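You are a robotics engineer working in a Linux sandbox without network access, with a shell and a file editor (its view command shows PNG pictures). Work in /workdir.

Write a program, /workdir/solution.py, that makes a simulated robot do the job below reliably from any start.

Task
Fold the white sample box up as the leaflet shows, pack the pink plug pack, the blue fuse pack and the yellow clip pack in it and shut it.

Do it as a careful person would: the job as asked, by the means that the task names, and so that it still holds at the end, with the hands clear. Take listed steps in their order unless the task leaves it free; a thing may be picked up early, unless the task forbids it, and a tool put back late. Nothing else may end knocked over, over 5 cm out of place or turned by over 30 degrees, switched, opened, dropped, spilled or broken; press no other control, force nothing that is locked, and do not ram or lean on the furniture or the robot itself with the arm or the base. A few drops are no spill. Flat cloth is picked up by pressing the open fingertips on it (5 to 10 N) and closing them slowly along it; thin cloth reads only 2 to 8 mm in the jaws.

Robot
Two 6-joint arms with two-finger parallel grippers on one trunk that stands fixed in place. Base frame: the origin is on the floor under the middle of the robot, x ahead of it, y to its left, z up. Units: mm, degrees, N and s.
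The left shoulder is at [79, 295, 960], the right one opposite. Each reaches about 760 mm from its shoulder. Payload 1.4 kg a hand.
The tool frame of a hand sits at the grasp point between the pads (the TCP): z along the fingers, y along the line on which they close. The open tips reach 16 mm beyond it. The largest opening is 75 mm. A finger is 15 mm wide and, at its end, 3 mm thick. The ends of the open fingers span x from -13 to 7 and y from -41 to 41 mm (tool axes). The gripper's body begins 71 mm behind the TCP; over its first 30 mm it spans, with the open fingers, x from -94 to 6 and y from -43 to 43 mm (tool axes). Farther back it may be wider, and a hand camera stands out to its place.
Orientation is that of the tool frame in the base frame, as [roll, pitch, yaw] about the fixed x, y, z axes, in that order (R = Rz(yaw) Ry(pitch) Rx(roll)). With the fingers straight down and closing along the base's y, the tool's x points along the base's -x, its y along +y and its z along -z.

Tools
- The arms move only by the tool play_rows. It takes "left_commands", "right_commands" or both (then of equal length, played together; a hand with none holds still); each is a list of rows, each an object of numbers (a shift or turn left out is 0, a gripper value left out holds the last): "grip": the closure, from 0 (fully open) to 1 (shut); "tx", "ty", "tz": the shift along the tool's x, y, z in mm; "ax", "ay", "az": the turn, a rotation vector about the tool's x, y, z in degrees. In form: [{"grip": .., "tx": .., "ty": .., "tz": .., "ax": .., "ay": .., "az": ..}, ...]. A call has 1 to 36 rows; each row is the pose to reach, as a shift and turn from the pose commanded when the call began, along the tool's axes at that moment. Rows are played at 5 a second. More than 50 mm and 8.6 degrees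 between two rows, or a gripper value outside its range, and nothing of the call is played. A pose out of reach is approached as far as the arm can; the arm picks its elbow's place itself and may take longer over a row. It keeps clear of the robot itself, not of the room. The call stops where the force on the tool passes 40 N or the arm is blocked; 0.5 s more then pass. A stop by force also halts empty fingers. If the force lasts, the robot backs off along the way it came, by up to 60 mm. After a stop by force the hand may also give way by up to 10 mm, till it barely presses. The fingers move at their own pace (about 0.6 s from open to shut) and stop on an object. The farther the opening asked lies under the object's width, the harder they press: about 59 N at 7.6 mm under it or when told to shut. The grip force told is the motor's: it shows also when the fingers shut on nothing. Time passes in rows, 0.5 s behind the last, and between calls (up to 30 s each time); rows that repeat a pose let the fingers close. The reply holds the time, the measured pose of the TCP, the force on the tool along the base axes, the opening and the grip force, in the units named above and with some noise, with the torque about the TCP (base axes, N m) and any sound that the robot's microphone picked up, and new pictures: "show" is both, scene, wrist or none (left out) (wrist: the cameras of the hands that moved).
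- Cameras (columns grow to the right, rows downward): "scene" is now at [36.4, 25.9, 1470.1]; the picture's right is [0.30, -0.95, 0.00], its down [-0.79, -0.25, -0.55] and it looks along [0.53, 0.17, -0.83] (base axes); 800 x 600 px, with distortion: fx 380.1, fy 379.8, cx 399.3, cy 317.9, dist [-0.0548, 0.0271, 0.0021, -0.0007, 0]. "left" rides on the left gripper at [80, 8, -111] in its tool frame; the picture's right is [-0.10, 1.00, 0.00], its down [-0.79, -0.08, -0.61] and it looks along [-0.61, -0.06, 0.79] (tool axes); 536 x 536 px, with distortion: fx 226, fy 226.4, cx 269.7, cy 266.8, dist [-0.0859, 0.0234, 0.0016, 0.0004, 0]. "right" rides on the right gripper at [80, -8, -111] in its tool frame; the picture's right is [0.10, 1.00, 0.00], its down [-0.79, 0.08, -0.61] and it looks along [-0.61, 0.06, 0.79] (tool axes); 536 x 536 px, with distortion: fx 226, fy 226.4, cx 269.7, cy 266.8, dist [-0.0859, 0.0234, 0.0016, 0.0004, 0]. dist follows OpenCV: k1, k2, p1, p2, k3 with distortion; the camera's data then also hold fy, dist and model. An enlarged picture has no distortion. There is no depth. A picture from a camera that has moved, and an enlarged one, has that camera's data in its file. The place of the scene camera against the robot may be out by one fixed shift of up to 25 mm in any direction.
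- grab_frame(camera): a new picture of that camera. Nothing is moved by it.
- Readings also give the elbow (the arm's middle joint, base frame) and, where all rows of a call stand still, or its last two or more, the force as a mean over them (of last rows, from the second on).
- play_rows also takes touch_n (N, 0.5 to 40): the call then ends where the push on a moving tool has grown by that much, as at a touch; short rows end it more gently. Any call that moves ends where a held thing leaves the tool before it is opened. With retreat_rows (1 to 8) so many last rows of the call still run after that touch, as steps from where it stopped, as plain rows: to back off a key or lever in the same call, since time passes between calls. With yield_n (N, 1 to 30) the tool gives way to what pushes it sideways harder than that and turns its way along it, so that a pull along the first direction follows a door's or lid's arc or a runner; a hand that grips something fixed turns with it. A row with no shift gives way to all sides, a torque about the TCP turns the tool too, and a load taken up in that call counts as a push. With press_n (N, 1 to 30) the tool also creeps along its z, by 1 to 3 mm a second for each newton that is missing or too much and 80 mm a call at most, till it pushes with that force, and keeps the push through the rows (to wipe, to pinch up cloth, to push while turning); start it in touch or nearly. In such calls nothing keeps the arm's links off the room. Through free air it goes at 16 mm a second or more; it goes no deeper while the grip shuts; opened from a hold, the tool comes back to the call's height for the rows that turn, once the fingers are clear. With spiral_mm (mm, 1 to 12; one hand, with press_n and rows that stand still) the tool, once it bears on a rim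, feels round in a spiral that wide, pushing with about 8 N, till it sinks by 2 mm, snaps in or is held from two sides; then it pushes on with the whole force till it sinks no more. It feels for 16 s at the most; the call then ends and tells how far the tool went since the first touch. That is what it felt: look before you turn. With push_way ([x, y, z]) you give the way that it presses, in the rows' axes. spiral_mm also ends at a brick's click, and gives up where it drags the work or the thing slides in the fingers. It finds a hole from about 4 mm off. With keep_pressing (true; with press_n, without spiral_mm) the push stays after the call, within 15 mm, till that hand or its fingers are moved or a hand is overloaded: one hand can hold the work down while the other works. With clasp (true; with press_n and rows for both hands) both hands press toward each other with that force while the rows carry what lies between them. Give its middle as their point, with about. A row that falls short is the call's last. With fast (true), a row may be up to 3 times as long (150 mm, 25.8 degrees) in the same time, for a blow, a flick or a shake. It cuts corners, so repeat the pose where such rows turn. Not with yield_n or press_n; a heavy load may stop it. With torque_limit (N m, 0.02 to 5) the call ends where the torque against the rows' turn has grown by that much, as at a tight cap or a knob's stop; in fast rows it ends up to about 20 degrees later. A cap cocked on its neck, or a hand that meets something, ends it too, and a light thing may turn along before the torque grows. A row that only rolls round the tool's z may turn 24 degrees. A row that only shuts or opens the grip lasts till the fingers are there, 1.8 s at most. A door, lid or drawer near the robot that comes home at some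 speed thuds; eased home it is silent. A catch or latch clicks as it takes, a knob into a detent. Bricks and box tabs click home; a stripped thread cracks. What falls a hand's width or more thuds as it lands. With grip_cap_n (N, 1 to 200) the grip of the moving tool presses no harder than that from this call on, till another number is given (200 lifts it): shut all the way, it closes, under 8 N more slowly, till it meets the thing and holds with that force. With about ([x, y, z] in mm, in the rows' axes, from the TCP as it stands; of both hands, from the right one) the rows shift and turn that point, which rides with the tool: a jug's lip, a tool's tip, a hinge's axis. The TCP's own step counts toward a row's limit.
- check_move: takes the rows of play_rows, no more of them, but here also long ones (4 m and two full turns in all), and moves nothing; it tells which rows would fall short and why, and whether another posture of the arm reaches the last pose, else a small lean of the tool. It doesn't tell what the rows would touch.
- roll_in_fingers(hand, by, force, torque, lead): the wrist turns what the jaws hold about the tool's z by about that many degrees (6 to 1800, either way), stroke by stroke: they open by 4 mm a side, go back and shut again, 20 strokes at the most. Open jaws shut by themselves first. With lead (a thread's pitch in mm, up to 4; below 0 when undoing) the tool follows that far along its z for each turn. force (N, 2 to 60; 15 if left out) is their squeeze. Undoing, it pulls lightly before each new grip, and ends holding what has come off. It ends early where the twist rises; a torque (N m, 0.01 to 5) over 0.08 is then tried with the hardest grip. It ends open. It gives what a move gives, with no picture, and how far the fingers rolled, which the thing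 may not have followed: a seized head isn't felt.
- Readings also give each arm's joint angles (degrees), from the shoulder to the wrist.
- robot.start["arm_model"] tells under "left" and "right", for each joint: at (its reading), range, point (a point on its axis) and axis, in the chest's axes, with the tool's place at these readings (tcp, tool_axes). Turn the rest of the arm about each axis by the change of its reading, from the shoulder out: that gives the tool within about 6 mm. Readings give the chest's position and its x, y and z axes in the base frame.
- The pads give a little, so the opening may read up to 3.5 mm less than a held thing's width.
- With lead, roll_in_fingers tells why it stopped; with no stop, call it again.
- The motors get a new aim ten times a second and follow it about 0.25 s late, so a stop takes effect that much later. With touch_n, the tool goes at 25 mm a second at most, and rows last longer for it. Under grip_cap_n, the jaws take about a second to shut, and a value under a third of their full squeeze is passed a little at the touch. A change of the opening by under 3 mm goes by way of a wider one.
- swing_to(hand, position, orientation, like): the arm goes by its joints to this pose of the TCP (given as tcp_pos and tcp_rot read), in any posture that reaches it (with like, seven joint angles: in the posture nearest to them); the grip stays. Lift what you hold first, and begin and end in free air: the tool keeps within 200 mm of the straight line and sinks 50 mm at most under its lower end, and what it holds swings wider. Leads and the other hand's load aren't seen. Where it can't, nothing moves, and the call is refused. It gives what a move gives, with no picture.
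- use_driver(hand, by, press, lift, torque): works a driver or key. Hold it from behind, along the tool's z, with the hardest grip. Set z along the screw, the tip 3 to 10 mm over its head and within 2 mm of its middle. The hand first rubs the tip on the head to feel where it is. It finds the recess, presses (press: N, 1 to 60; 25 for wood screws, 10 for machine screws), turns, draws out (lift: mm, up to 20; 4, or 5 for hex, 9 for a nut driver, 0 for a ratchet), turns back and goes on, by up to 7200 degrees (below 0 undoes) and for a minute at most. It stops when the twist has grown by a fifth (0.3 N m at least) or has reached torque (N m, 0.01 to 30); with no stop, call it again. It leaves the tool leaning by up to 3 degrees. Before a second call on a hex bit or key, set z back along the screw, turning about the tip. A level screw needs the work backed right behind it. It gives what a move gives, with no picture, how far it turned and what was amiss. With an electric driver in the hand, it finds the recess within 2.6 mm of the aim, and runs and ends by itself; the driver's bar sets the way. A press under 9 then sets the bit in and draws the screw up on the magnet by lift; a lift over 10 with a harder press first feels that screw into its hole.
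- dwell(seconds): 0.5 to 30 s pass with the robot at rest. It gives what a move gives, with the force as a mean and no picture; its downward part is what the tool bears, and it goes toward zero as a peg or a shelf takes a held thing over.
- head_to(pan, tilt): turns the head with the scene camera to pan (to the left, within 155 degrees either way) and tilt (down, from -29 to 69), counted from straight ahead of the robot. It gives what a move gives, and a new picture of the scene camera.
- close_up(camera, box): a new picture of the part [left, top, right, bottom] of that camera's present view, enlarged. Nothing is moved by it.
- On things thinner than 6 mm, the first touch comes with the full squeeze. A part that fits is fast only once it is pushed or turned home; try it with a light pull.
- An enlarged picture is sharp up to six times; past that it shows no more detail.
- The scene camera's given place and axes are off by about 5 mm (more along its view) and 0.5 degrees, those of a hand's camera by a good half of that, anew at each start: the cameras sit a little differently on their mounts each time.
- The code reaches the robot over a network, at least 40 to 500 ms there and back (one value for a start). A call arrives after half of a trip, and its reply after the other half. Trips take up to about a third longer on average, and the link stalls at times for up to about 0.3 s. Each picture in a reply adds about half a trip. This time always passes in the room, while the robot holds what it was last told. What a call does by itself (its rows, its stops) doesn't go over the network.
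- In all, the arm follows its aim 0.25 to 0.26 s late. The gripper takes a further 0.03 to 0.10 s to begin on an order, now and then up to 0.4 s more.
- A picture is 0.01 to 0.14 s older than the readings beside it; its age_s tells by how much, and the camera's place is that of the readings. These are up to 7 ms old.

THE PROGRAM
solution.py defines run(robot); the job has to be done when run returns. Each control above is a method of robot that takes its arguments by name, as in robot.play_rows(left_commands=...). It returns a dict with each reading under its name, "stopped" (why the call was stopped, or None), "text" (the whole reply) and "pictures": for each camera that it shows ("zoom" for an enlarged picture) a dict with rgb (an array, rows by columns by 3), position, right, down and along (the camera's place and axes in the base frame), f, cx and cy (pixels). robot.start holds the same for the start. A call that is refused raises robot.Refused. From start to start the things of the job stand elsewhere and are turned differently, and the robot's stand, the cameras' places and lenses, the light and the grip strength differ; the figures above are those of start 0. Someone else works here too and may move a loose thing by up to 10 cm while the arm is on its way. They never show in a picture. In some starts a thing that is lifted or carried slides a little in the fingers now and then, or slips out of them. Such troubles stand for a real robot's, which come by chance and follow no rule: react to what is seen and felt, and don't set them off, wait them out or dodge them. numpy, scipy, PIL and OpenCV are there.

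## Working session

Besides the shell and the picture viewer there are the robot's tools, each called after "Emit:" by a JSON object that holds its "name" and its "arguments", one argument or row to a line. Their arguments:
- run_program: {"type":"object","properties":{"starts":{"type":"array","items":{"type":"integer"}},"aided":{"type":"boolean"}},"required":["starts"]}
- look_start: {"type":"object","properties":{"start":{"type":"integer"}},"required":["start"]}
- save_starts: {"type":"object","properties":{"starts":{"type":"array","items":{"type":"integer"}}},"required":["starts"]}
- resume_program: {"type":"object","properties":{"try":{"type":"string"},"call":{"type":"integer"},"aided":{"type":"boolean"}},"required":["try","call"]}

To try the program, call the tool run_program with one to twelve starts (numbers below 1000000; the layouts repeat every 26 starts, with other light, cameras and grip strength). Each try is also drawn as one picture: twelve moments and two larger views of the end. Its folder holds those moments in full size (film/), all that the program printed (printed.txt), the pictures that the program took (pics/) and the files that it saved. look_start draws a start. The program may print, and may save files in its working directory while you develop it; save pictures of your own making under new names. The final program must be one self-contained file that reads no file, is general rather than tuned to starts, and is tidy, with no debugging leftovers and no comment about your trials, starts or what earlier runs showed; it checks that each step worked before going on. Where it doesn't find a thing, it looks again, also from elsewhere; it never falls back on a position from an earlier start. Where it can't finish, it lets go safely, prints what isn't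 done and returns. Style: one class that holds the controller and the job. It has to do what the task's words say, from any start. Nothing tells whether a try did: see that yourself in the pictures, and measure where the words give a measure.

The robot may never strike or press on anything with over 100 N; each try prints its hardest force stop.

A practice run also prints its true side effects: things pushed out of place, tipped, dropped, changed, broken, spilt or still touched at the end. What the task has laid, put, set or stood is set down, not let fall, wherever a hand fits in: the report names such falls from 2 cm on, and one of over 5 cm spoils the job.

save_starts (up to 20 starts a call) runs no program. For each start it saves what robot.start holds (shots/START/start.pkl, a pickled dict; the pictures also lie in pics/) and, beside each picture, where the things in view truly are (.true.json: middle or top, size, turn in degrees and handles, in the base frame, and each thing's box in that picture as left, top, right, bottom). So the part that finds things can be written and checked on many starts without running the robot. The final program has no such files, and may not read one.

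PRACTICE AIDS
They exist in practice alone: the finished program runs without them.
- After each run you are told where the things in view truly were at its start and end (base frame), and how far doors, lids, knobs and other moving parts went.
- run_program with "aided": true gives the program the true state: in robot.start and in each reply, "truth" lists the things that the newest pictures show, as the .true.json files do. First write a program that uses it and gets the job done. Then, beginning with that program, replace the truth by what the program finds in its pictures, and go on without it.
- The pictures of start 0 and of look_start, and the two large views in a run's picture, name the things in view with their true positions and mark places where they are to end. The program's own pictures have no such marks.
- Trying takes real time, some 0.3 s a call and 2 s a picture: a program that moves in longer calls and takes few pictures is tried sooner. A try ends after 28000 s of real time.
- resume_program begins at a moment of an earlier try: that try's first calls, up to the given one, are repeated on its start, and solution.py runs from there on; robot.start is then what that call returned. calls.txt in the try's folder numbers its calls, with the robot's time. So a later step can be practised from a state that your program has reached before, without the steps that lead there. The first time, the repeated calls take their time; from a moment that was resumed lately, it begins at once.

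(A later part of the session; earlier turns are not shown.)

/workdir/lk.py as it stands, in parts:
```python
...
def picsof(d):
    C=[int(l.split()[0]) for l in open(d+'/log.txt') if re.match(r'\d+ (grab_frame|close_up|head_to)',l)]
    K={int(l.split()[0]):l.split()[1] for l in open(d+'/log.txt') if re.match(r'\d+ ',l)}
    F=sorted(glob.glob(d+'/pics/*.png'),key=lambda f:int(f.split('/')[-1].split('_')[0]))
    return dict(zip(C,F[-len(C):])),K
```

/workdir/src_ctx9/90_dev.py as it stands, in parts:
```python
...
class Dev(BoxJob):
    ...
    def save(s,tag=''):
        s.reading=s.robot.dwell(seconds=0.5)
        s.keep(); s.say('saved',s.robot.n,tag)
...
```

```bash
cd /workdir; cat src/00_head.py | sed -n 1,308p | cut -c1-200 | sed -n 20,260p
```

```text
SHOULDER_OUT, UPPER_ARM, FOREARM, ELBOW_BEND, WRIST_LINK = 20.0, 264.0, 252.2, 13.76, 74.0
WRIST_TO_TCP = np.array([44.0, 0.0, 166.3])
JOINT_LOW = np.array([-140.0, -88.0, 26.0, -88.0, -88.0, -118.0])
JOINT_HIGH = np.array([140.0, 118.0, 175.0, 88.0, 88.0, 118.0])
JOINT_STIFFNESS = np.array([70.0, 70.0, 45.0, 12.5, 10.5, 10.5])  # N m / rad
JOINT_LAG = np.array([0.16, 0.32, 0.28, 0.24, 0.3, 0.27])  # by which friction keeps a joint short of its aim
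MOST_GIVE = 102.0  # a call that ends with the hand much farther than this from its aim counts as blocked
PASSING_GIVE = 160.0
MOST_ROWS = 36
ELBOW_STEPS = (9.0, 18.0)  # a row's most for a stretched and for a bent elbow; faster, its friction reads as a force
DOWN = np.diag([-1.0, 1.0, -1.0])
TRUNK_FRONT, TRUNK_TOP = 168.0, 875.0
LEAFLET_LEAN, TABLE_SIDE = 28.0, 80.0
FULL_OPENING = 75.0
TIP = 16.0  # how far the fingertips reach beyond the TCP
OPEN_TIPS = np.array([[6.5, -38.9, 15.5], [6.5, 38.9, 15.5]])  # their corners that the hand's camera sees
FINGER_BACK = (-22.0, 0.0, 0.0)  # a point between the fingers' slanted backs
HAND_ENDS = [(88, 0, -122), (-79, 0, -86)]  # its camera, and the far end of the gripper's body

# The blank: each panel's parent, a point on its crease, the crease's axis, and its outline when flat.
CARD = 3.0
CREASE_MOMENT = 1.55  # N mm that bend one mm of crease
PANELS = {
    "floor": (None, (0, 0), (1, 0), [(-71.5, -61.5), (71.5, -61.5), (71.5, 61.5), (-71.5, 61.5)]),
    "front": ("floor", (0, -61.5), (-1, 0), [(-72.8, -61.5), (-72.8, -104.6), (72.8, -104.6), (72.8, -61.5)]),
    "rim": ("front", (0, -104.6), (-1, 0), [(-68.7, -104.6), (-68.7, -111.3), (68.7, -111.3), (68.7, -104.6)]),
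    "inner": ("rim", (0, -111.3), (-1, 0),
              [(-68.7, -111.3), (-66, -151.1), (-56.7, -151.1), (-54.7, -154), (-23.7, -154), (-21.7, -151.1),
               (21.7, -151.1), (23.7, -154), (54.7, -154), (56.7, -151.1), (66, -151.1), (68.7, -111.3)]),
    "back": ("floor", (0, 61.5), (1, 0), [(71.5, 61.5), (71.5, 104.7), (-71.5, 104.7), (-71.5, 61.5)]),
    "lid": ("back", (0, 104.7), (1, 0), [(67, 104.7), (67, 217.6), (-67, 217.6), (-67, 104.7)]),
    "flap": ("lid", (0, 217.6), (1, 0), [(62.3, 217.6), (50.7, 252), (-50.7, 252), (-62.3, 217.6)]),
}
for _side, _s in (("far", 1), ("near", -1)):
    for _name, _parent, _point, _axis, _outline in (
            ("side", "floor", (71.5, 0), (0, -1), [(71.5, -58.2), (114.5, -58.2), (114.5, 58.2), (71.5, 58.2)]),
            ("front ear", _side + " side", (94, -58.2), (-1, 0),
             [(75.6, -58.2), (75.6, -113), (103, -113), (112.6, -93), (112.6, -58.2)]),
            ("back ear", _side + " side", (94, 58.2), (1, 0),
             [(112.6, 58.2), (112.6, 88), (103, 108.4), (75.6, 108.4), (75.6, 58.2)]),
            ("wing", "lid", (67, 161), (0, -1),
             [(67, 111), (74, 112.7), (80, 116.8), (87, 123.7), (94, 134.7), (102, 149), (102, 197.2), (67, 210.2)])):
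        PANELS[_side + " " + _name] = (_parent, (_s * _point[0], _point[1]), (_axis[0], _s * _axis[1]),
                                       [(_s * x, y) for x, y in _outline][::_s])
MOST_BEND = {"front": 91, "rim": 92, "back": 91, "lid": 98, "near side": 92, "far side": 92}
SLOTS = [[(x, -56.5), (x, -52), (x + 37, -52), (x + 37, -56.5)] for x in (-57.5, 20.5)]

# The packs: each one's size, and two mixes of red, green and blue that are both large for its colour alone.
PACKS = {"pink plug pack": ((62, 36, 19), [(2, -2, 0), (0, -5, 6)]),
         "blue fuse pack": ((50, 30, 18), [(-1, 0, 1), (0, -2, 2)]),
         "yellow clip pack": ((55, 40, 19), [(0, 0.8, -0.8), (-2, 3, 0)])}
# The part of the floor that the lid's wings and flap leave free, and where the packs go from its middle, each with its
# turn and leeway; mirrored will do as well.
STOWAGE, STOWAGE_MIDDLE = [(-63.5, -43), (63.5, -43), (63.5, 56), (-63.5, 56)], 3.5
BERTHS = {"pink plug pack": (25, 21.5, 0, (5, 7)), "blue fuse pack": (26, -25.5, 0, (9, 8)),
          "yellow clip pack": (-35, -11.5, 90, (6, 9))}
CROWDED_BEYOND, CROWD_HEIGHT = 320.0, 75.0  # this far before the blank's floor, other things stand among the packs
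CORNERS = np.array(list(product((-1, 1), repeat=3)))

# How light things look; two that are only one step apart may look alike.
CUT, BACKGROUND, STEEP, LEVEL = range(4)

# Pinching a panel: its width and the places along its crease that suit; the forces down, inward and of the grip.
PINCHES = {"near side": (43, (0, 22, -22, 45, -45)), "far side": (43, (0, 22, -22, 45, -45)),
           "near wing": (35, (-10, 3, -27)), "far wing": (35, (10, -3, 27)),
           "flap": (34.4, (-20, 0, 20)), "rim": (46.5, (0,))}
PINCH_PUSH, PINCH_PULL, PINCH_GRIP = 22.0, 10.0, 15.0
TILTS = (0, 15, -15, 30, -30)
EAR_SWEEPS = {"far back ear": 153.0, "near back ear": 147.0, "far front ear": 138.0, "near front ear": 138.0}

# Strokes across a crease: the inner fingertip's place (outward, up), the inward roll, the opening, the push (inward,
# down), how near the hand has to come, and how many seconds it stays.
LOOSELY = 99.0


def by_outer_tip(out, up, roll, opening, *others):
    return out - opening * np.cos(np.radians(roll)), up - opening * np.sin(np.radians(roll)), roll, opening, *others


def by_flap(back, rise, flap, off, opening, *others):
    """A row with the outer fingertip some way off the flap, at some angles of the back wall, the lid's rise and the flap."""
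    tip = np.exp(1j * np.radians([90, back, 180 - rise, 180 - rise + flap])) @ [1.5, 43.2, 112.9, 21.5 - (1.5 + off) * 1j]
    return by_outer_tip(-123 - tip.real, tip.imag, rise - 65, opening, *others)


# The front wall: feeling for the table; getting under the wall's end and lifting it; standing the wall up by that end and
# tucking the end in or, if it is bent far already, taking it between the fingers; squeezing the two walls together;
# pulling the inner one down into the slots.
FEEL_TABLE = [(108, 25, -45, 0, 0, 0, LOOSELY, 0), (101, 10, -45, 0, 0, 0, 3, 0), (101, 0, -45, 0, 0, 2, LOOSELY, 0)]
WEDGE = [(99, 3.7, -45, 0, 0, 0, 1.7, 0), (81, 4.2, -45, 0, 1, 0, 6, 0), (66, 20, -45, 0, 2.5, -1.5, 12, 0),
         (56, 38, -42, 0, 3, -1.5, 10, 0), (46, 50, -38, 0, 2, -1.5, 10, 0), (31, 61, -34, 0, 2, -1, 10, 0),
         (14, 68, -30, 0, 2, 0, 10, 0), (-4, 68, -28, 0, 2.5, 1, 6, 1), (20, 68, -30, 0, 0, 0, LOOSELY, 0),
         (64, 62, -35, 0, 0, 0, LOOSELY, 0)]
STAND_WALL = [(70, 44.5, -35, 0, 0, 0, LOOSELY, 0), (42, 44.5, -35, 0, 0, 0, 3, 0), (29.5, 51, -34, 10, 1, 0, 8, 0),
              (15.5, 56.5, -29, 18, 1.5, 0, 8, 0), (1.5, 58.5, -24, 24, 2.5, 0.5, 9, 0)]
AT_RIM, RIM_LEVER, RIM_PUSH = (2.8, 43.5, -22, 24, 0, 0, LOOSELY, 0), 15.0, 17.5
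KEEP_OVER = [by_outer_tip(6, 39, -20, 24, 2.3, 9, LOOSELY, 1)]
TUCK = [by_outer_tip(*row) for row in (
    (4, 43, -22, 24, 4, 1.5, LOOSELY, 1.4), (4, 38, -24, 23, 3.5, 8, LOOSELY, 0.6), (3.5, 33, -25, 22, 3, 10, LOOSELY, 1),
    (3.5, 28, -20, 23, 2.5, 10, LOOSELY, 6), (3.5, 19, 0, 28.2, 1.5, 7, LOOSELY, 6), (3.5, 6, 0, 28.2, 1, 4, 4, 0.6))]
FORK = [by_outer_tip(*row) for row in (
    (85, 50, -48, 20, 0, 0, LOOSELY, 0), (58, 20, -50, 20, 0, 0, 3, 0), (40, 27, -50, 20, 1, 0, 8, 0),
    (25, 33, -50, 20, 1.5, 0, 9, 0), (14, 35, -50, 20, 2.5, 0, 9, 0), (5, 35, -48, 30, 4, 0, 4, 0),
    (3, 36, -35, 30, 5, 0, LOOSELY, 0), (3, 37, -18, 22, 4.5, 2, LOOSELY, 0.6), (3, 36, -14, 22, 3.5, 6, LOOSELY, 0))]
FORK_DOWN = [by_outer_tip(*row) for row in (
    (3, 38, -14, 22, 4.5, 1, LOOSELY, 1.4), (3, 35, 0, 18, 4, 8, LOOSELY, 20), (3.5, 20, 0, 20, 2, 6, LOOSELY, 0.6),
    (3.5, 6, 0, 20, 1, 4, 4, 0.6))]
ASTRIDE = [by_outer_tip(*row) for row in ((10, 66, 0, 40, 0, 0, LOOSELY, 0), (8, 7, 0, 36, 0, 0, 3, 0))]
SQUEEZE = [by_outer_tip(*row) for row in (
    (2.5, 6, 0, 17, 0, 0, LOOSELY, 0.6), (-3, 6, 0, 0, 0, 0, LOOSELY, 1.6), (4, 7, 0, 16, 0, 0, LOOSELY, 0.6),
    (5, 22, 0, 18, 0, 0, 4, 0))]
PULL_DOWN = [(-3, 22, 0, 0, 0, 0, LOOSELY, 1.4), (-3, 16, 0, 0, 0, 12, LOOSELY, 1), (-3, 11, 0, 0, 0, 18, LOOSELY, 1),
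             (-3, 7, 0, 0, 0, 25, LOOSELY, 2)]
CLEAR_OF_WALL = 55.0  # an opening in which the half rolled wall cannot jam
LEAVE_WALL = [by_outer_tip(*row) for row in (
    (-3, 7, 0, 0, 0, 12, LOOSELY, 1), (-3, 7, 0, 0, 0, 1, LOOSELY, 0), (10, 9, 0, 32, 0, 0, LOOSELY, 0.6),
    (14, 64, 0, CLEAR_OF_WALL, 0, 0, LOOSELY, 0))]
PRESS_RIM = [(-5, 58, 0, 0, 0, 0, 1.5, 0), (-5, 50, 0, 0, 0, 0, 1.5, 0), (-5, 46, 0, 0, 0, 2, LOOSELY, 0),
             (-5, 46, 0, 0, 0, 10, LOOSELY, 0.4), (-5, 46, 0, 0, 0, 20, LOOSELY, 1), (-5, 60, 0, 0, 0, 0, LOOSELY, 0)]

# The lid. The right hand tips the box by its front wall, keeps it from sliding, and then takes the lid's corner
# between its fingertips to fold the flap in. The left hand gets under the lid, turns it over, and then backs the box.
CLAMP = [(-17, 62, 0, 27, 0, 0, LOOSELY, 0), (-17, 52, 0, 27, 0, 0, 2.5, 0), (-17, 27, 0, 27, 0, 0, 3, 0),
         (-3.3, 27, 0, 0, 0, 0, LOOSELY, 1)]
TIP_BOX = [(3.4, 31, -14, 0, 0, -1.5, LOOSELY, 0)]
HOLD_BOX = [(-3.3, 27, 0, 0, 0, 0, 2, 0), (-3.3, 27, 0, 0, 0, 12, LOOSELY, 0)]
STOP_FRONT = [by_outer_tip(*row) for row in (
    (-3.3, 27, 0, 0, 1.5, 0, LOOSELY, 0), (2, 27, 0, 24, 1, 0, LOOSELY, 0.6), (2, 40, -5, 28, 1, 0, LOOSELY, 0),
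    (2.5, 38, -25, 38, 1.5, 0, LOOSELY, 0), (3.5, 35, -48, 36, 1.5, 0, LOOSELY, 0), (3.5, 35, -48, 22, 1.5, 0, LOOSELY, 0.4))]
TOUCH_FRONT = by_outer_tip(3.5, 35, -48, 22, 0.4, 0, LOOSELY, 0.4)
PUSH_EAR = [(26, 62, -20, 0, 0, 0, LOOSELY, 0), (24, 28, -20, 0, 0, 0, 3, 0), (-5, 28, -20, 0, 0.3, 0, 2.5, 1),
            (20, 30, -20, 0, 0, 0, LOOSELY, 0), (26, 62, -20, 0, 0, 0, LOOSELY, 0)]
UNDER_LID = [(188, 44, -45, 0, 0, 0, LOOSELY, 0), (180, 10, -45, 0, 0, 0, 4, 0), (130, 14, -45, 0, 0, 0, 9, 0),
             (122, 45, -45, 0, 0, -1.5, 9, 0)]
LIFT_LID = [(102, 76, -45, 0, 1, -1, 9, 0), (74, 94, -43, 0, 1, -1, 9, 0), (44, 101, -40, 0, 1.5, 0, 9, 0),
            (10, 102, -40, 0, 2, 0, 6, 0), (-12, 100, -42, 0, 2, 0.5, 6, 2), (50, 94, -42, 0, 0, 0, LOOSELY, 0),
            (88, 70, -45, 0, 0, 0, LOOSELY, 0), (140, 55, -45, 0, 0, 0, LOOSELY, 0)]
UNDER_BACK = [(140, 44, -45, 0, 0, 0, LOOSELY, 0), (80, 14, -45, 0, 0, 0, 6, 0), (28, 14, -45, 0, 0.5, 0, 4, 0),
              (24, 24, -45, 0, 1, -2, LOOSELY, 0)]
LIFT_BACK = [(20, 27, -43, 0, 4, -4, 4, 0), (12, 31, -38, 0, 5, -2, 4, 0), (4, 34, -30, 0, 6, 0, 3, 6),
             (40, 22, -45, 0, 0, 0, LOOSELY, 0), (140, 40, -45, 0, 0, 0, LOOSELY, 0)]
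TURN_LID = [(165, 55, -45, 0, 0, 0, LOOSELY, 0), (112, 58, -45, 0, 0, 0, LOOSELY, 0), (88, 92, -43, 0, 0.5, 0, 9, 0),
            (54, 116, -40, 0, 1, 0, 9, 0), (6, 127, -40, 0, 1.5, 0, 9, 0), (-28, 124, -42, 0, 2, 1, 6, 0),
            (-54, 112, -34, 0, 1.5, 1.5, 9, 0), (-70, 92, -28, 0, 1, 2, 3.5, 0)]
TURN_BENT_LID = [(135, 46, -45, 0, 0, 0, LOOSELY, 0), (66, 40, -45, 0, 0, 0, LOOSELY, 0), (38, 47, -42, 0, 1, 0, 9, 0),
                 (20, 54, -36, 0, 2.5, 0.5, 6, 0), (3, 58, -32, 0, 3, 1.5, 9, 0), (-16, 64, -30, 0, 2.5, 2.5, 9, 0),
                 (-45, 80, -28, 0, 1.5, 2, 9, 0), TURN_LID[-1]]
STOP_BACK = [(-62, 112, -28, 0, 0, 0, LOOSELY, 0), (30, 100, -12, 0, 0, 0, LOOSELY, 0), (30, 8, -8, 0, 0, 0, 3, 0),
             (12, 4, -8, 0, 0, 0, 2, 0), (12, -2, -8, 0, 0, 3, LOOSELY, 0), (12, 0, -8, 0, 0, 15, LOOSELY, 0)]
TAKE_FLAP = [by_outer_tip(34, 50, -48, 22, 0, 0, LOOSELY, 0), (30, 110, -45, 22, 0, 0, LOOSELY, 0),
             by_flap(91, 32, 58, 22, 34, 0, 0, LOOSELY, 0), by_flap(91, 32, 58, 9, 34, 0, 0, 2, 0),
             by_flap(91, 32, 64, 0, 34, 1.3, 2.2, LOOSELY, 0)]
FOLD_FLAP = [by_flap(89, 31, 74, 0, 34, 2.2, 2.5, 3, 0), by_flap(86, 28, 87, 0, 30.5, 3.2, 2.6, 3, 0),
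             by_flap(86, 25, 98, 0, 27, 4, 2.6, 2.5, 0), by_flap(86, 21, 107, 0, 27, 4.8, 2.4, 2, 0),
             by_flap(86, 17, 107, 0, 27, 4.8, 2.2, 2.5, 0), by_flap(86, 13.5, 104, 0, 27, 4.4, 2, 3, 0)]
PRESS_LID = [by_outer_tip(*row) for row in (
    (-9, 48, -38, 30.5, 1, 2, LOOSELY, 0), (-6.5, 47, -25, 34, 0, 2.5, 3, 0), (-6.5, 46.5, -10, 34, 0, 4, LOOSELY, 0),
    (-6.5, 46, -2.5, 34, 0, 9, LOOSELY, 3))]
LEAVE_LID = [by_outer_tip(*row) for row in ((-6.5, 46, -2.5, 34, 0, 0, LOOSELY, 0), (-6.5, 75, 0, 34, 0, 0, LOOSELY, 0))]

# Who works at which crease and which way round; the rows and the spots on the table that a step needs room for.
AT_FRONT, AT_BACK = ("right", "front", 1), ("left", "back", -1)
STRADDLES = {"front": ({AT_FRONT: [WEDGE[0], STAND_WALL[-1], FORK[1], TUCK[-1], PRESS_RIM[0]]},
                       [(0, -140, 5), (0, -165, 5), (0, -182, 20), (0, 25, 0)]),
             "lid": ({AT_FRONT: [CLAMP[0], TAKE_FLAP[1], TAKE_FLAP[2], FOLD_FLAP[-1], LEAVE_LID[-1]],
                      AT_BACK: [UNDER_LID[0], TURN_LID[4], TURN_LID[-1], STOP_BACK[1], STOP_BACK[-1]]}, [(0, 75, 0)])}


class Stuck(Exception):
    """A step that could not be done."""


class Astray(Stuck):
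    """An attempt that was broken off; it may be made again after a new look."""


def other(hand):
    return HANDS[hand == "left"]


def turn(axis, angles):
    """The rotation about x, y or z by an angle, or by each of many."""
    k, angles = "xyz".index(axis), np.radians(angles)
    i, j = (k + 1) % 3, (k + 2) % 3
    matrix = np.zeros(np.shape(angles) + (3, 3))
    matrix[..., k, k], matrix[..., i, i], matrix[..., j, j] = 1.0, np.cos(angles), np.cos(angles)
    matrix[..., j, i], matrix[..., i, j] = np.sin(angles), -np.sin(angles)
    return matrix


def pose(position=(0, 0, 0), rotation=np.eye(3)):
    position, rotation = np.asarray(position, float), np.asarray(rotation, float)
    matrix = np.zeros(np.broadcast_shapes(position.shape[:-1], rotation.shape[:-2]) + (4, 4))
    matrix[..., :3, :3], matrix[..., :3, 3], matrix[..., 3, 3] = rotation, position, 1.0
    return matrix


def from_step(step):
    """The pose of a shift and a rotation vector."""
    step = np.array(step, float)
    return pose(step[..., :3], Rotation.from_rotvec(step[..., 3:], degrees=True).as_matrix())


def to_step(matrix):
    return np.concatenate([matrix[..., :3, 3], Rotation.from_matrix(matrix[..., :3, :3]).as_rotvec(degrees=True)], -1)


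def placed(points, rotation, point_in_tool):
    """The tool poses that bring a point of the tool to given points."""
    return pose(np.asarray(points, float) - (rotation @ np.asarray(point_in_tool, float)[..., None])[..., 0], rotation)


def apply(matrix, points):
    return np.asarray(points, float) @ matrix[:3, :3].T + matrix[:3, 3]


def unit(vectors):
    vectors = np.asarray(vectors, float)
    return vectors / np.maximum(norm(vectors, axis=-1, keepdims=True), 1e-9)


def moved_by(matrices, points):
    """Some points, as each of many poses moves them."""
    return np.asarray(points, float) @ np.swapaxes(matrices[..., :3, :3], -1, -2) + matrices[..., None, :3, 3]


def borders(outline):
    """The lines (a, b, c) around an outline's convex hull, with ax + by + c below zero inside."""
    corners = cv2.convexHull(np.float32(outline)[:, :2].copy())[:, 0].astype(float)
    normals = unit(np.roll(corners, -1, 0) - corners)[:, ::-1] * [1, -1]
    return np.c_[normals, -(corners * normals).sum(1)]


def outside(outline, points):
    """How far points lie outside an outline's convex hull, seen from above."""
    lines = borders(outline)
    return (points[..., :2] @ lines[:, :2].T + lines[:, 2]).max(-1)


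def apart(one, other):
    """How unlike two poses are, with a degree weighed like a millimetre."""
```

```bash
cd /workdir; grep -n 'LOOK\|ASTRAY\|PACK\|carry\|stow\|pack' runs/083_start234/log.txt | awk -F: '$1>0' | tail -50 | cut -c1-260; ls runs/083_start234/film | head -30
```

```text
678:# 424 LOOK t1325/1750/249 0.75  [ -30.  -112.4   -8.6]  
686:# 431 LOOK t1349/1768/250 0.77  [ -33.1 -126.4    3.5]  
688:# 432   pack pink  (array([  52.5, -173.3,   69.8]), array([62, 36, 19]))
689:# 432   pack blue  (array([ 196.5, -122.5,    8.8]), array([50, 30, 18]))
690:# 432   pack yell  (array([168.5, -58.3, -47.2]), array([55, 40, 19]))
692:# 433   pack pink  (array([  52.5, -173.3,   69.8]), array([62, 36, 19]))
693:# 433   pack blue  (array([ 196.5, -122.5,    8.8]), array([50, 30, 18]))
694:# 433   pack yell  (array([168.6, -58.2, -47.3]), array([55, 40, 19]))
695:#   carry pink plug pack left 36 lean 31 [ 25.  25. 180.]
699:# 435   pack pink 20 (array([  51. , -167. ,   65.7]), array([62, 36, 19]))
734:# 453 LOOK t1390/1814/257 0.77  [ -33.1 -126.4    3.5]  
736:# 454   pack pink  (array([  29.8,   24.8, -177.8]), array([62, 36, 19]))
737:# 454   pack blue  (array([ 196.3, -122.6,    8.8]), array([50, 30, 18]))
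738:# 454   pack yell  (array([168.5, -58.3, -47.1]), array([55, 40, 19]))
740:# 455   pack blue  (array([ 196.1, -122.7,    8.6]), array([50, 30, 18]))
741:# 455   pack yell  (array([168.3, -58.4, -47.2]), array([55, 40, 19]))
742:#   carry blue fuse pack left 30 lean 42 [ 26. -22.   0.]
746:# 457   pack blue 20 (array([ 204.9, -122.5,    9.2]), array([50, 30, 18]))
779:# 474 LOOK t1427/1850/261 0.76  [ -32.4 -128.8    4. ]  
781:# 475   pack blue  (array([ 24.2, -21.7,  -0.2]), array([50, 30, 18]))
782:# 475   pack yell  (array([167.4, -57.3, -47.9]), array([55, 40, 19]))
784:# 476   pack yell  (array([167.5, -57.3, -47.9]), array([55, 40, 19]))
785:#   carry yellow clip pack left 40 lean 31 [-35.  -8.  90.]
789:# 478   pack yell 20 (array([168.3, -60.4, -48.2]), array([55, 40, 19]))
822:# 495 LOOK t1470/1892/264 0.76  [ -32.4 -128.8    4. ]  
824:# 496   pack yell  (array([167.4, -57.9, -48.4]), array([55, 40, 19]))
825:#   carry yellow clip pack left 40 lean 31 [-35.  -8.  90.]
829:# 498   pack yell 20 (array([168. , -59.5, -48.4]), array([55, 40, 19]))
854:# 511 LOOK t1506/1922/267 0.73  [ -32.4 -128.8    4. ]  
856:# 512   pack yell  (array([-32.7, -11. ,  90.7]), array([55, 40, 19]))
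858:# 513   pack pink  (array([ 32.6,  31.1, 177.9]), array([62, 36, 19]))
859:#   carry pink plug pack left 36 lean 18 [ 25.  25. 180.]
863:# 515   pack pink 20 (array([ 31.5,  30.4, 177.1]), array([62, 36, 19]))
880:# 523   ASTRAY Astray the pink plug pack was missed
885:# 527 LOOK t1538/1966/278 0.64 0.63  [ -26.3 -126.6    2.9]  
887:# 528   pack pink  (array([ 37.3,  -0.8, 178.6]), array([62, 36, 19]))
888:#   carry pink plug pack left 62 lean 0 [25. 25.  0.]
892:# 530   pack pink 20 (array([ 37.7,  -1.9, 176.3]), array([62, 36, 19]))
939:# PACK FAILED the box was lost from sight
941:# 558   pack blue  (array([42.6, 61.8, -2.1]), array([50, 30, 18]))
942:#   carry blue fuse pack left 50 lean 12 [ 26. -22.   0.]
946:# 560   pack blue 20 (array([40.5, 59.3, -2.4]), array([50, 30, 18]))
963:# 568   ASTRAY Astray the blue fuse pack was missed
978:# PACK FAILED the box was lost from sight
980:# 580   pack blue  (array([45.5, 62.2, -2.5]), array([50, 30, 18]))
981:# 580   pack yell  (array([101.9,  37.4,  91.8]), array([55, 40, 19]))
982:#   carry yellow clip pack left 55 lean 19 [-35.  -8.  90.]
986:# 582   pack yell 20 (array([104.4,  34.7,  89.7]), array([55, 40, 19]))
989:# 583   ASTRAY Astray the left hand did not get to its place
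1004:# PACK FAILED the box was lost from sight
00_0s.png
01_37s.png
02_92s.png
03_143s.png
04_229s.png
05_388s.png
06_555s.png
07_864s.png
08_1011s.png
09_1190s.png
10_1465s.png
11_1707s.png
```

```bash
cd /workdir; sed -n 785,940p runs/083_start234/log.txt | cut -c1-220; ls runs/083_start234/pics | awk -F_ '$1>=476 && $1<=560' | tr '\n' ' '
```

```text
#   carry yellow clip pack left 40 lean 31 [-35.  -8.  90.]
477 play_rows 1434.9 [([-0.8, 0.7, 0.9], 74.6), ([-0.2, -0.1, -1.0], 0.0)] [] 
# 477     l [143.7 -43.6  56.9] F [-1.  0.  1.] w75  
478 grab_frame None [] ['taken'] 
# 478   pack yell 20 (array([168.3, -60.4, -48.2]), array([55, 40, 19]))
479 play_rows 1437.1 [([2.1, -1.0, -0.4], 59.0), ([-0.9, 0.0, 0.0], 0.0)] [] 
# 479     l [160.9 -52.3  31.9] F [ 2. -0. -0.] w59  
480 play_rows 1438.5 [([0.5, 0.5, 0.9], 57.9), ([0.6, -0.8, 0.0], 0.0)] [] 
# 480     l [160.  -53.   28.3] F [0. 1. 1.] w58  
481 play_rows 1439.6 [([-0.6, -0.3, -0.9], 57.9), ([-1.0, 0.3, 0.1], 0.0)] [] 
# 481     l [159.2 -52.6  28.6] F [-0. -0. -1.] w58  
482 play_rows 1440.9 [([-1.9, 1.9, -0.3], 57.9), ([0.3, 0.0, 0.2], 0.0)] [] 
# 482     l [168.5 -59.4   9.5] F [-2.  1. -0.] w58  
483 play_rows 1443.9 [([-2.2, 0.4, -0.1], 40.2), ([-0.3, -0.4, -0.2], 0.0)] [] 
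# 483     l [168.9 -59.3   9.2] F [-2.  0.  0.] w40  
484 play_rows 1449.8 [([-0.1, 0.0, -0.9], 40.0), ([-0.1, 0.0, 0.1], 0.0)] [] 
# 484     l [-34.6  -7.3  69.1] F [-0. -0. -1.] w40  
485 grab_frame None [] ['taken'] 
# 485   glance 0.28 [-0.5 -9.1 -2.3]
486 play_rows 1456.3 [([-4.3, 2.5, -1.4], 40.0), ([0.1, -0.4, -0.7], 0.0)] [] 
# 486     l [167.7 -58.3  35.3] F [-5.  1. -1.] w40  
487 play_rows 1457.2 [([-2.2, 0.9, -0.3], 40.0), ([0.0, 0.3, -0.1], 0.0)] [] 
# 487     l [167.7 -58.1  35.5] F [-3.  0.  0.] w40  
488 play_rows 1458.2 [([-1.4, 0.5, 0.0], 40.0), ([-0.2, 0.0, 0.5], 0.0)] [] 
# 488     l [169.  -59.   37.8] F [-1. -0.  0.] w40  
489 play_rows 1459.1 [([0.3, 0.3, 0.8], 40.0), ([1.0, 0.7, 0.7], 0.0)] [] 
# 489     l [170.  -59.3  35.2] F [0. 0. 1.] w40  
490 play_rows 1460.1 [([4.1, -2.3, 0.2], 40.0), ([0.0, -0.3, 0.0], 0.0)] [] 
# 490     l [169.2 -59.5  32.6] F [ 5. -1.  0.] w40  
491 play_rows 1461.6 [([0.1, -0.3, 4.1], 40.0), ([0.2, 0.0, -0.6], 0.0)] [] 
# 491     l [169.  -60.6   8.8] F [ 0. -0.  4.] w40  
492 play_rows 1462.7 [([-1.1, 1.6, 0.1], 40.0), ([0.9, 0.5, -0.6], 0.0)] [] 
# 492     l [169.  -60.5   9.2] F [-2.  1.  0.] w40  
493 play_rows 1465.3 [([-0.5, 1.3, -1.1], 47.0), ([0.0, 0.0, 0.4], 0.0)] [] 
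# 493     l [169.  -60.7  62.2] F [-1.  1. -1.] w47  
494 play_rows 1469.7 [([1.2, -0.6, 0.4], 47.0), ([0.2, -0.1, -0.1], 0.0)] [] 
495 close_up None [] [] 
# 495 LOOK t1470/1892/264 0.76  [ -32.4 -128.8    4. ]  
496 close_up None [] [] 
# 496   pack yell  (array([167.4, -57.9, -48.4]), array([55, 40, 19]))
#   carry yellow clip pack left 40 lean 31 [-35.  -8.  90.]
497 play_rows 1476.0 [([0.3, 0.2, 0.7], 75.0), ([0.6, -1.2, 0.8], 0.0)] [] 
# 497     l [147.  -42.   57.5] F [0. 0. 1.] w75  
498 grab_frame None [] ['taken'] 
# 498   pack yell 20 (array([168. , -59.5, -48.4]), array([55, 40, 19]))
499 play_rows 1478.4 [([-0.6, -0.2, 1.0], 62.1), ([0.9, 0.2, 0.3], 0.0)] [] 
# 499     l [159.7 -52.8  31.1] F [-0. -0.  1.] w62  
500 play_rows 1479.7 [([-2.2, 1.0, -0.8], 57.9), ([-0.2, -0.8, -0.9], 0.0)] [] 
# 500     l [169.  -59.8   9.9] F [-2.  0. -1.] w58  
501 play_rows 1482.5 [([1.7, -1.1, 1.2], 40.0), ([-0.9, 0.6, -0.3], 0.0)] [] 
# 501     l [170.7 -59.8  10.2] F [ 1. -0.  1.] w40  
502 play_rows 1488.5 [([1.8, -2.5, -0.2], 40.0), ([-0.4, 0.5, 0.2], 0.0)] [] 
# 502     l [-35.3  -7.5  69. ] F [ 3. -2. -0.] w40  
503 play_rows 1489.5 [([0.7, -1.1, 0.2], 40.0), ([0.7, 1.0, 0.3], 0.0)] [] 
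# 503     l [-35.5  -7.6  68.5] F [ 1. -0. -0.] w40  
504 play_rows 1490.8 [([0.0, -1.8, 0.7], 40.0), ([0.2, -0.7, 0.6], 0.0)] [] 
# 504     l [-36.   -7.1  35.3] F [ 1. -2.  1.] w40  
505 play_rows 1491.8 [([-2.6, 2.6, 0.1], 40.0), ([-0.7, -0.9, -0.2], 0.0)] [] 
# 505     l [-37.6  -7.2  35. ] F [-3.  2.  0.] w40  
506 play_rows 1492.7 [([-1.0, 0.6, 0.2], 40.0), ([0.1, 0.1, -0.3], 0.0)] [] 
# 506     l [-36.   -6.4  35.9] F [-1.  0.  0.] w40  
507 play_rows 1494.3 [([0.5, -1.0, 2.6], 39.8), ([0.5, 0.8, 0.4], 0.0)] [] 
# 507     l [-35.2  -6.8  10.7] F [ 1. -1.  3.] w40  
508 play_rows 1495.4 [([-1.2, 0.2, -0.5], 39.8), ([-0.4, 0.2, -0.4], 0.0)] [] 
# 508     l [-35.   -6.5  11.2] F [-1. -0. -0.] w40  
509 play_rows 1497.9 [([-1.3, 0.5, 0.5], 46.9), ([0.2, -0.6, -0.2], 0.0)] [] 
# 509     l [-36.   -6.   64.1] F [-1.  0.  0.] w47  
510 play_rows 1505.6 [([-0.8, -1.6, -1.0], 46.9), ([-0.3, 0.4, -0.1], 0.0)] [] 
511 close_up None [] [] 
# 511 LOOK t1506/1922/267 0.73  [ -32.4 -128.8    4. ]  
512 close_up None [] [] 
# 512   pack yell  (array([-32.7, -11. ,  90.7]), array([55, 40, 19]))
513 close_up None [] [] 
# 513   pack pink  (array([ 32.6,  31.1, 177.9]), array([62, 36, 19]))
#   carry pink plug pack left 36 lean 18 [ 25.  25. 180.]
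514 play_rows 1519.5 [([-0.1, -0.6, 0.2], 74.9), ([-0.1, -0.1, 0.7], 0.0)] [] 
# 514     l [17.2 30.1 60.8] F [ 0. -1.  0.] w75  
515 grab_frame None [] ['taken'] 
# 515   pack pink 20 (array([ 31.5,  30.4, 177.1]), array([62, 36, 19]))
516 play_rows 1522.4 [([-2.6, 2.0, 2.4], 46.9), ([0.4, -0.7, 0.1], 0.0)] [] 
# 516     l [23.1 31.  34.5] F [-3.  1.  2.] w47  
517 play_rows 1523.4 [([-2.0, 1.2, 4.5], 46.9), ([0.4, 0.6, 0.6], 0.0)] [] 
# 517     l [23.2 31.3 34.2] F [-2.  0.  4.] w47  
518 play_rows 1524.3 [([-2.0, 0.9, 4.3], 46.9), ([-0.5, -0.3, 0.6], 0.0)] [] 
# 518     l [23.4 31.4 34.5] F [-2.  0.  4.] w47  
519 play_rows 1525.2 [([-2.7, 0.7, 6.0], 46.9), ([0.7, -0.1, 0.4], 0.0)] [] 
# 519     l [22.9 32.3 33.6] F [-3. -0.  6.] w47  
520 play_rows 1526.2 [([-6.4, 2.7, 9.1], 46.9), ([0.3, -0.2, -0.1], 0.0)] [] 
# 520     l [22.7 32.4 32.2] F [-7.  0.  9.] w47  
521 play_rows 1527.1 [([-4.7, 2.5, 9.0], 46.9), ([-0.2, -0.2, -0.4], 0.0)] [] 
# 521     l [22.7 31.2 32.3] F [-5.  1.  9.] w47  
522 play_rows 1528.4 [([-7.3, 3.1, 15.3], 46.9), ([0.1, 1.2, 0.3], 0.0)] [] 
# 522     l [23.3 31.1 31.3] F [-8.  0. 15.] w47  
523 play_rows 1532.4 [([-2.3, 0.3, 5.7], 0.0), ([-1.2, 0.1, -0.6], 0.0)] [] 
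# 523     l [39.2 21.5 23. ] F [-4. -1.  9.] w0  
# 523   ASTRAY Astray the pink plug pack was missed
524 swing_to 1533.3 [([0.8, -0.2, -1.2], 0.0), ([0.4, 0.6, -0.6], 0.0)] [] 
525 play_rows 1537.5 [([1.6, 0.2, -0.5], 0.0), ([-0.3, 0.0, -0.5], 0.0)] [] 
526 close_up None [] [] 
527 close_up None [] [] 
# 527 LOOK t1538/1966/278 0.64 0.63  [ -26.3 -126.6    2.9]  
528 close_up None [] [] 
# 528   pack pink  (array([ 37.3,  -0.8, 178.6]), array([62, 36, 19]))
#   carry pink plug pack left 62 lean 0 [25. 25.  0.]
529 play_rows 1555.8 [([-1.6, 0.6, 1.7], 75.0), ([0.2, -0.6, -0.9], 0.0)] [] 
# 529     l [39.6 -2.  61.3] F [-2. -0.  2.] w75  
530 grab_frame None [] ['taken'] 
# 530   pack pink 20 (array([ 37.7,  -1.9, 176.3]), array([62, 36, 19]))
531 play_rows 1558.3 [([-2.3, 0.6, 0.5], 75.0), ([0.0, -0.7, -0.1], 0.0)] [] 
# 531     l [37.3 -2.8 30.8] F [-2. -0.  0.] w75  
532 play_rows 1559.6 [([0.1, -1.4, 0.5], 75.0), ([-0.5, 1.1, 0.0], 0.0)] [] 
# 532     l [38.2 -3.   6.6] F [ 1. -1.  0.] w75  
533 play_rows 1566.4 [([-0.3, -0.2, 0.4], 63.5), ([0.3, 0.1, 0.7], 0.0)] [] 
# 533     l [38.8 -3.3  4. ] F [0. 0. 0.] w64  
534 play_rows 1574.4 [([3.7, -2.7, -0.5], 63.5), ([0.1, 0.1, -0.4], 0.0)] [] 
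535 play_rows 1575.7 [([1.8, -0.1, -0.7], 63.5), ([-0.2, 0.0, -0.9], 0.0)] [] 
# 535     l [22.8 28.4 58.1] F [ 2.  1. -1.] w64  
536 play_rows 1576.7 [([1.4, -0.5, -1.3], 63.5), ([0.6, 0.1, -0.6], 0.0)] [] 
# 536     l [22.6 28.6 58. ] F [ 1. -0. -1.] w64  
537 play_rows 1577.6 [([-0.3, 0.0, -1.0], 63.5), ([-0.9, 0.7, 0.0], 0.0)] [] 
# 537     l [22.3 28.  60.3] F [-0. -0. -1.] w64  
538 play_rows 1578.5 [([0.6, 0.3, -1.3], 63.5), ([-0.5, 0.7, 0.2], 0.0)] [] 
# 538     l [26.1 26.8 64.9] F [ 0.  0. -1.] w64  
539 play_rows 1579.5 [([1.7, -0.3, -1.0], 63.5), ([0.4, -0.2, -0.6], 0.0)] [] 
# 539     l [26.1 27.  63.5] F [ 2.  0. -1.] w64  
540 play_rows 1580.8 [([-1.5, -0.1, 0.0], 63.5), ([-0.1, -0.2, -0.2], 0.0)] [] 
# 540     l [23.3 27.4 29.1] F [-1. -1.  0.] w64  
541 play_rows 1581.7 [([-0.9, 0.9, -1.0], 63.5), ([-0.9, -0.2, -0.3], 0.0)] [] 
# 541     l [23.2 26.3 29.7] F [-1.  1. -1.] w64  
542 play_rows 1582.7 [([1.0, -0.9, -0.5], 63.5), ([0.5, -0.3, 0.3], 0.0)] [] 
# 542     l [25.1 26.8 29. ] F [ 1. -0. -0.] w64  
543 play_rows 1583.6 [([-2.0, 0.9, -0.6], 63.5), ([0.0, 0.1, -0.1], 0.0)] [] 
# 543     l [23.3 27.  29.4] F [-2.  0. -1.] w64  
544 play_rows 1584.5 [([0.8, -0.1, -1.8], 63.5), ([0.0, 0.3, 0.1], 0.0)] [] 
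# 544     l [24.3 27.2 29.8] F [ 1.  0. -2.] w64  
545 play_rows 1586.2 [([-3.3, 3.5, 0.7], 63.5), ([0.5, -0.6, -0.7], 0.0)] [] 
# 545     l [23.  26.4  3.8] F [-4.  2.  1.] w64  
546 play_rows 1587.3 [([-0.8, 0.4, 0.9], 63.5), ([0.3, 1.0, -0.2], 0.0)] [] 
# 546     l [23.3 25.9  4.2] F [-1.  0.  1.] w64  
547 play_rows 1589.6 [([-0.2, -0.3, -0.1], 68.5), ([0.4, 0.4, 0.2], 0.0)] [] 
# 547     l [22.5 26.6 58.2] F [-0. -0. -0.] w68  
548 play_rows 1593.1 [([0.2, -1.0, -0.1], 68.5), ([1.0, 0.4, -0.3], 0.0)] [] 
549 close_up None [] [] 
550 close_up None [] [] 
551 close_up None [] [] 
552 close_up None [] [] 
# 552   glance 0.05 [-13.1 -15.8   9.7]
553 close_up None [] [] 
# 553   glance 0.31 [  39.6 -116.4   16.2]
554 close_up None [] [] 
# 554   glance 0.08 [10.2 -3.   5.3]
555 close_up None [] [] 
556 close_up None [] [] 
557 close_up None [] [] 
# PACK FAILED the box was lost from sight
558 close_up None [] [] 
476_left.json 476_left.png 479_zoom.json 479_zoom.png 486_zoom.json 486_zoom.png 487_zoom.json 487_zoom.png 488_zoom.json 488_zoom.png 490_left.json 490_left.png 500_left.json 500_left.png 509_zoom.json 509_zoom.png 510_zoom.json 510_zoom.png 511_zoom.json 511_zoom.png 513_left.json 513_left.png 518_left.json 518_left.png 530_zoom.json 530_zoom.png 531_zoom.json 531_zoom.png 532_zoom.json 532_zoom.png 534_left.json 534_left.png 541_left.json 541_left.png 552_zoom.json 552_zoom.png 553_zoom.json 553_zoom.png 555_left.json 555_left.png 
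```

```bash
cd /workdir; cat lk.py | head -50; cat > /tmp/e.py <<'E'
from lk import *
from PIL import Image, ImageDraw
d='083_start234'
try:
    P=picsof(d)
except Exception as e:
    P=picsof('runs/'+d); d='runs/'+d
print(type(P)); 
ks=[k for k in (P if isinstance(P,dict) else range(len(P))) if 505<=k<=560]
print([(k,P[k]) for k in ks])
E
PYTHONPATH=$PYTHONPATH:. python3 /tmp/e.py
```

```text
from st import *
def looks(d):
    g=open(d+'/looks.pkl','rb'); o=[]
    try:
        while True: o.append(pickle.load(g))
    except (EOFError,pickle.UnpicklingError): return o
def picsof(d):
    C=[int(l.split()[0]) for l in open(d+'/log.txt') if re.match(r'\d+ (grab_frame|close_up|head_to)',l)]
    K={int(l.split()[0]):l.split()[1] for l in open(d+'/log.txt') if re.match(r'\d+ ',l)}
    F=sorted(glob.glob(d+'/pics/*.png'),key=lambda f:int(f.split('/')[-1].split('_')[0]))
    return dict(zip(C,F[-len(C):])),K
<class 'tuple'>
[]
```

```bash
cd /workdir; cat > /tmp/e.py <<'E'
from lk import *
from PIL import Image, ImageDraw
d='runs/083_start234'
P,K=picsof(d)
ks=[511,513,515,527,528,530,549,552,557]
print([(k,P.get(k)) for k in ks])
W=Image.new('RGB',(1500,1350))
for i,k in enumerate(ks):
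    im=Image.open(P[k]); im.thumbnail((500,450)); ImageDraw.Draw(im).text((5,5),str(k),fill=(255,0,0)); W.paste(im,(i%3*500,i//3*450))
W.save('/tmp/m.png')
E
PYTHONPATH=$PYTHONPATH:. python3 /tmp/e.py
```

```text
[(511, 'runs/083_start234/pics/568_zoom.png'), (513, 'runs/083_start234/pics/570_zoom.png'), (515, 'runs/083_start234/pics/572_left.png'), (527, 'runs/083_start234/pics/584_zoom.png'), (528, 'runs/083_start234/pics/585_zoom.png'), (530, 'runs/083_start234/pics/588_left.png'), (549, 'runs/083_start234/pics/607_zoom.png'), (552, 'runs/083_start234/pics/610_zoom.png'), (557, 'runs/083_start234/pics/615_zoom.png')]
```

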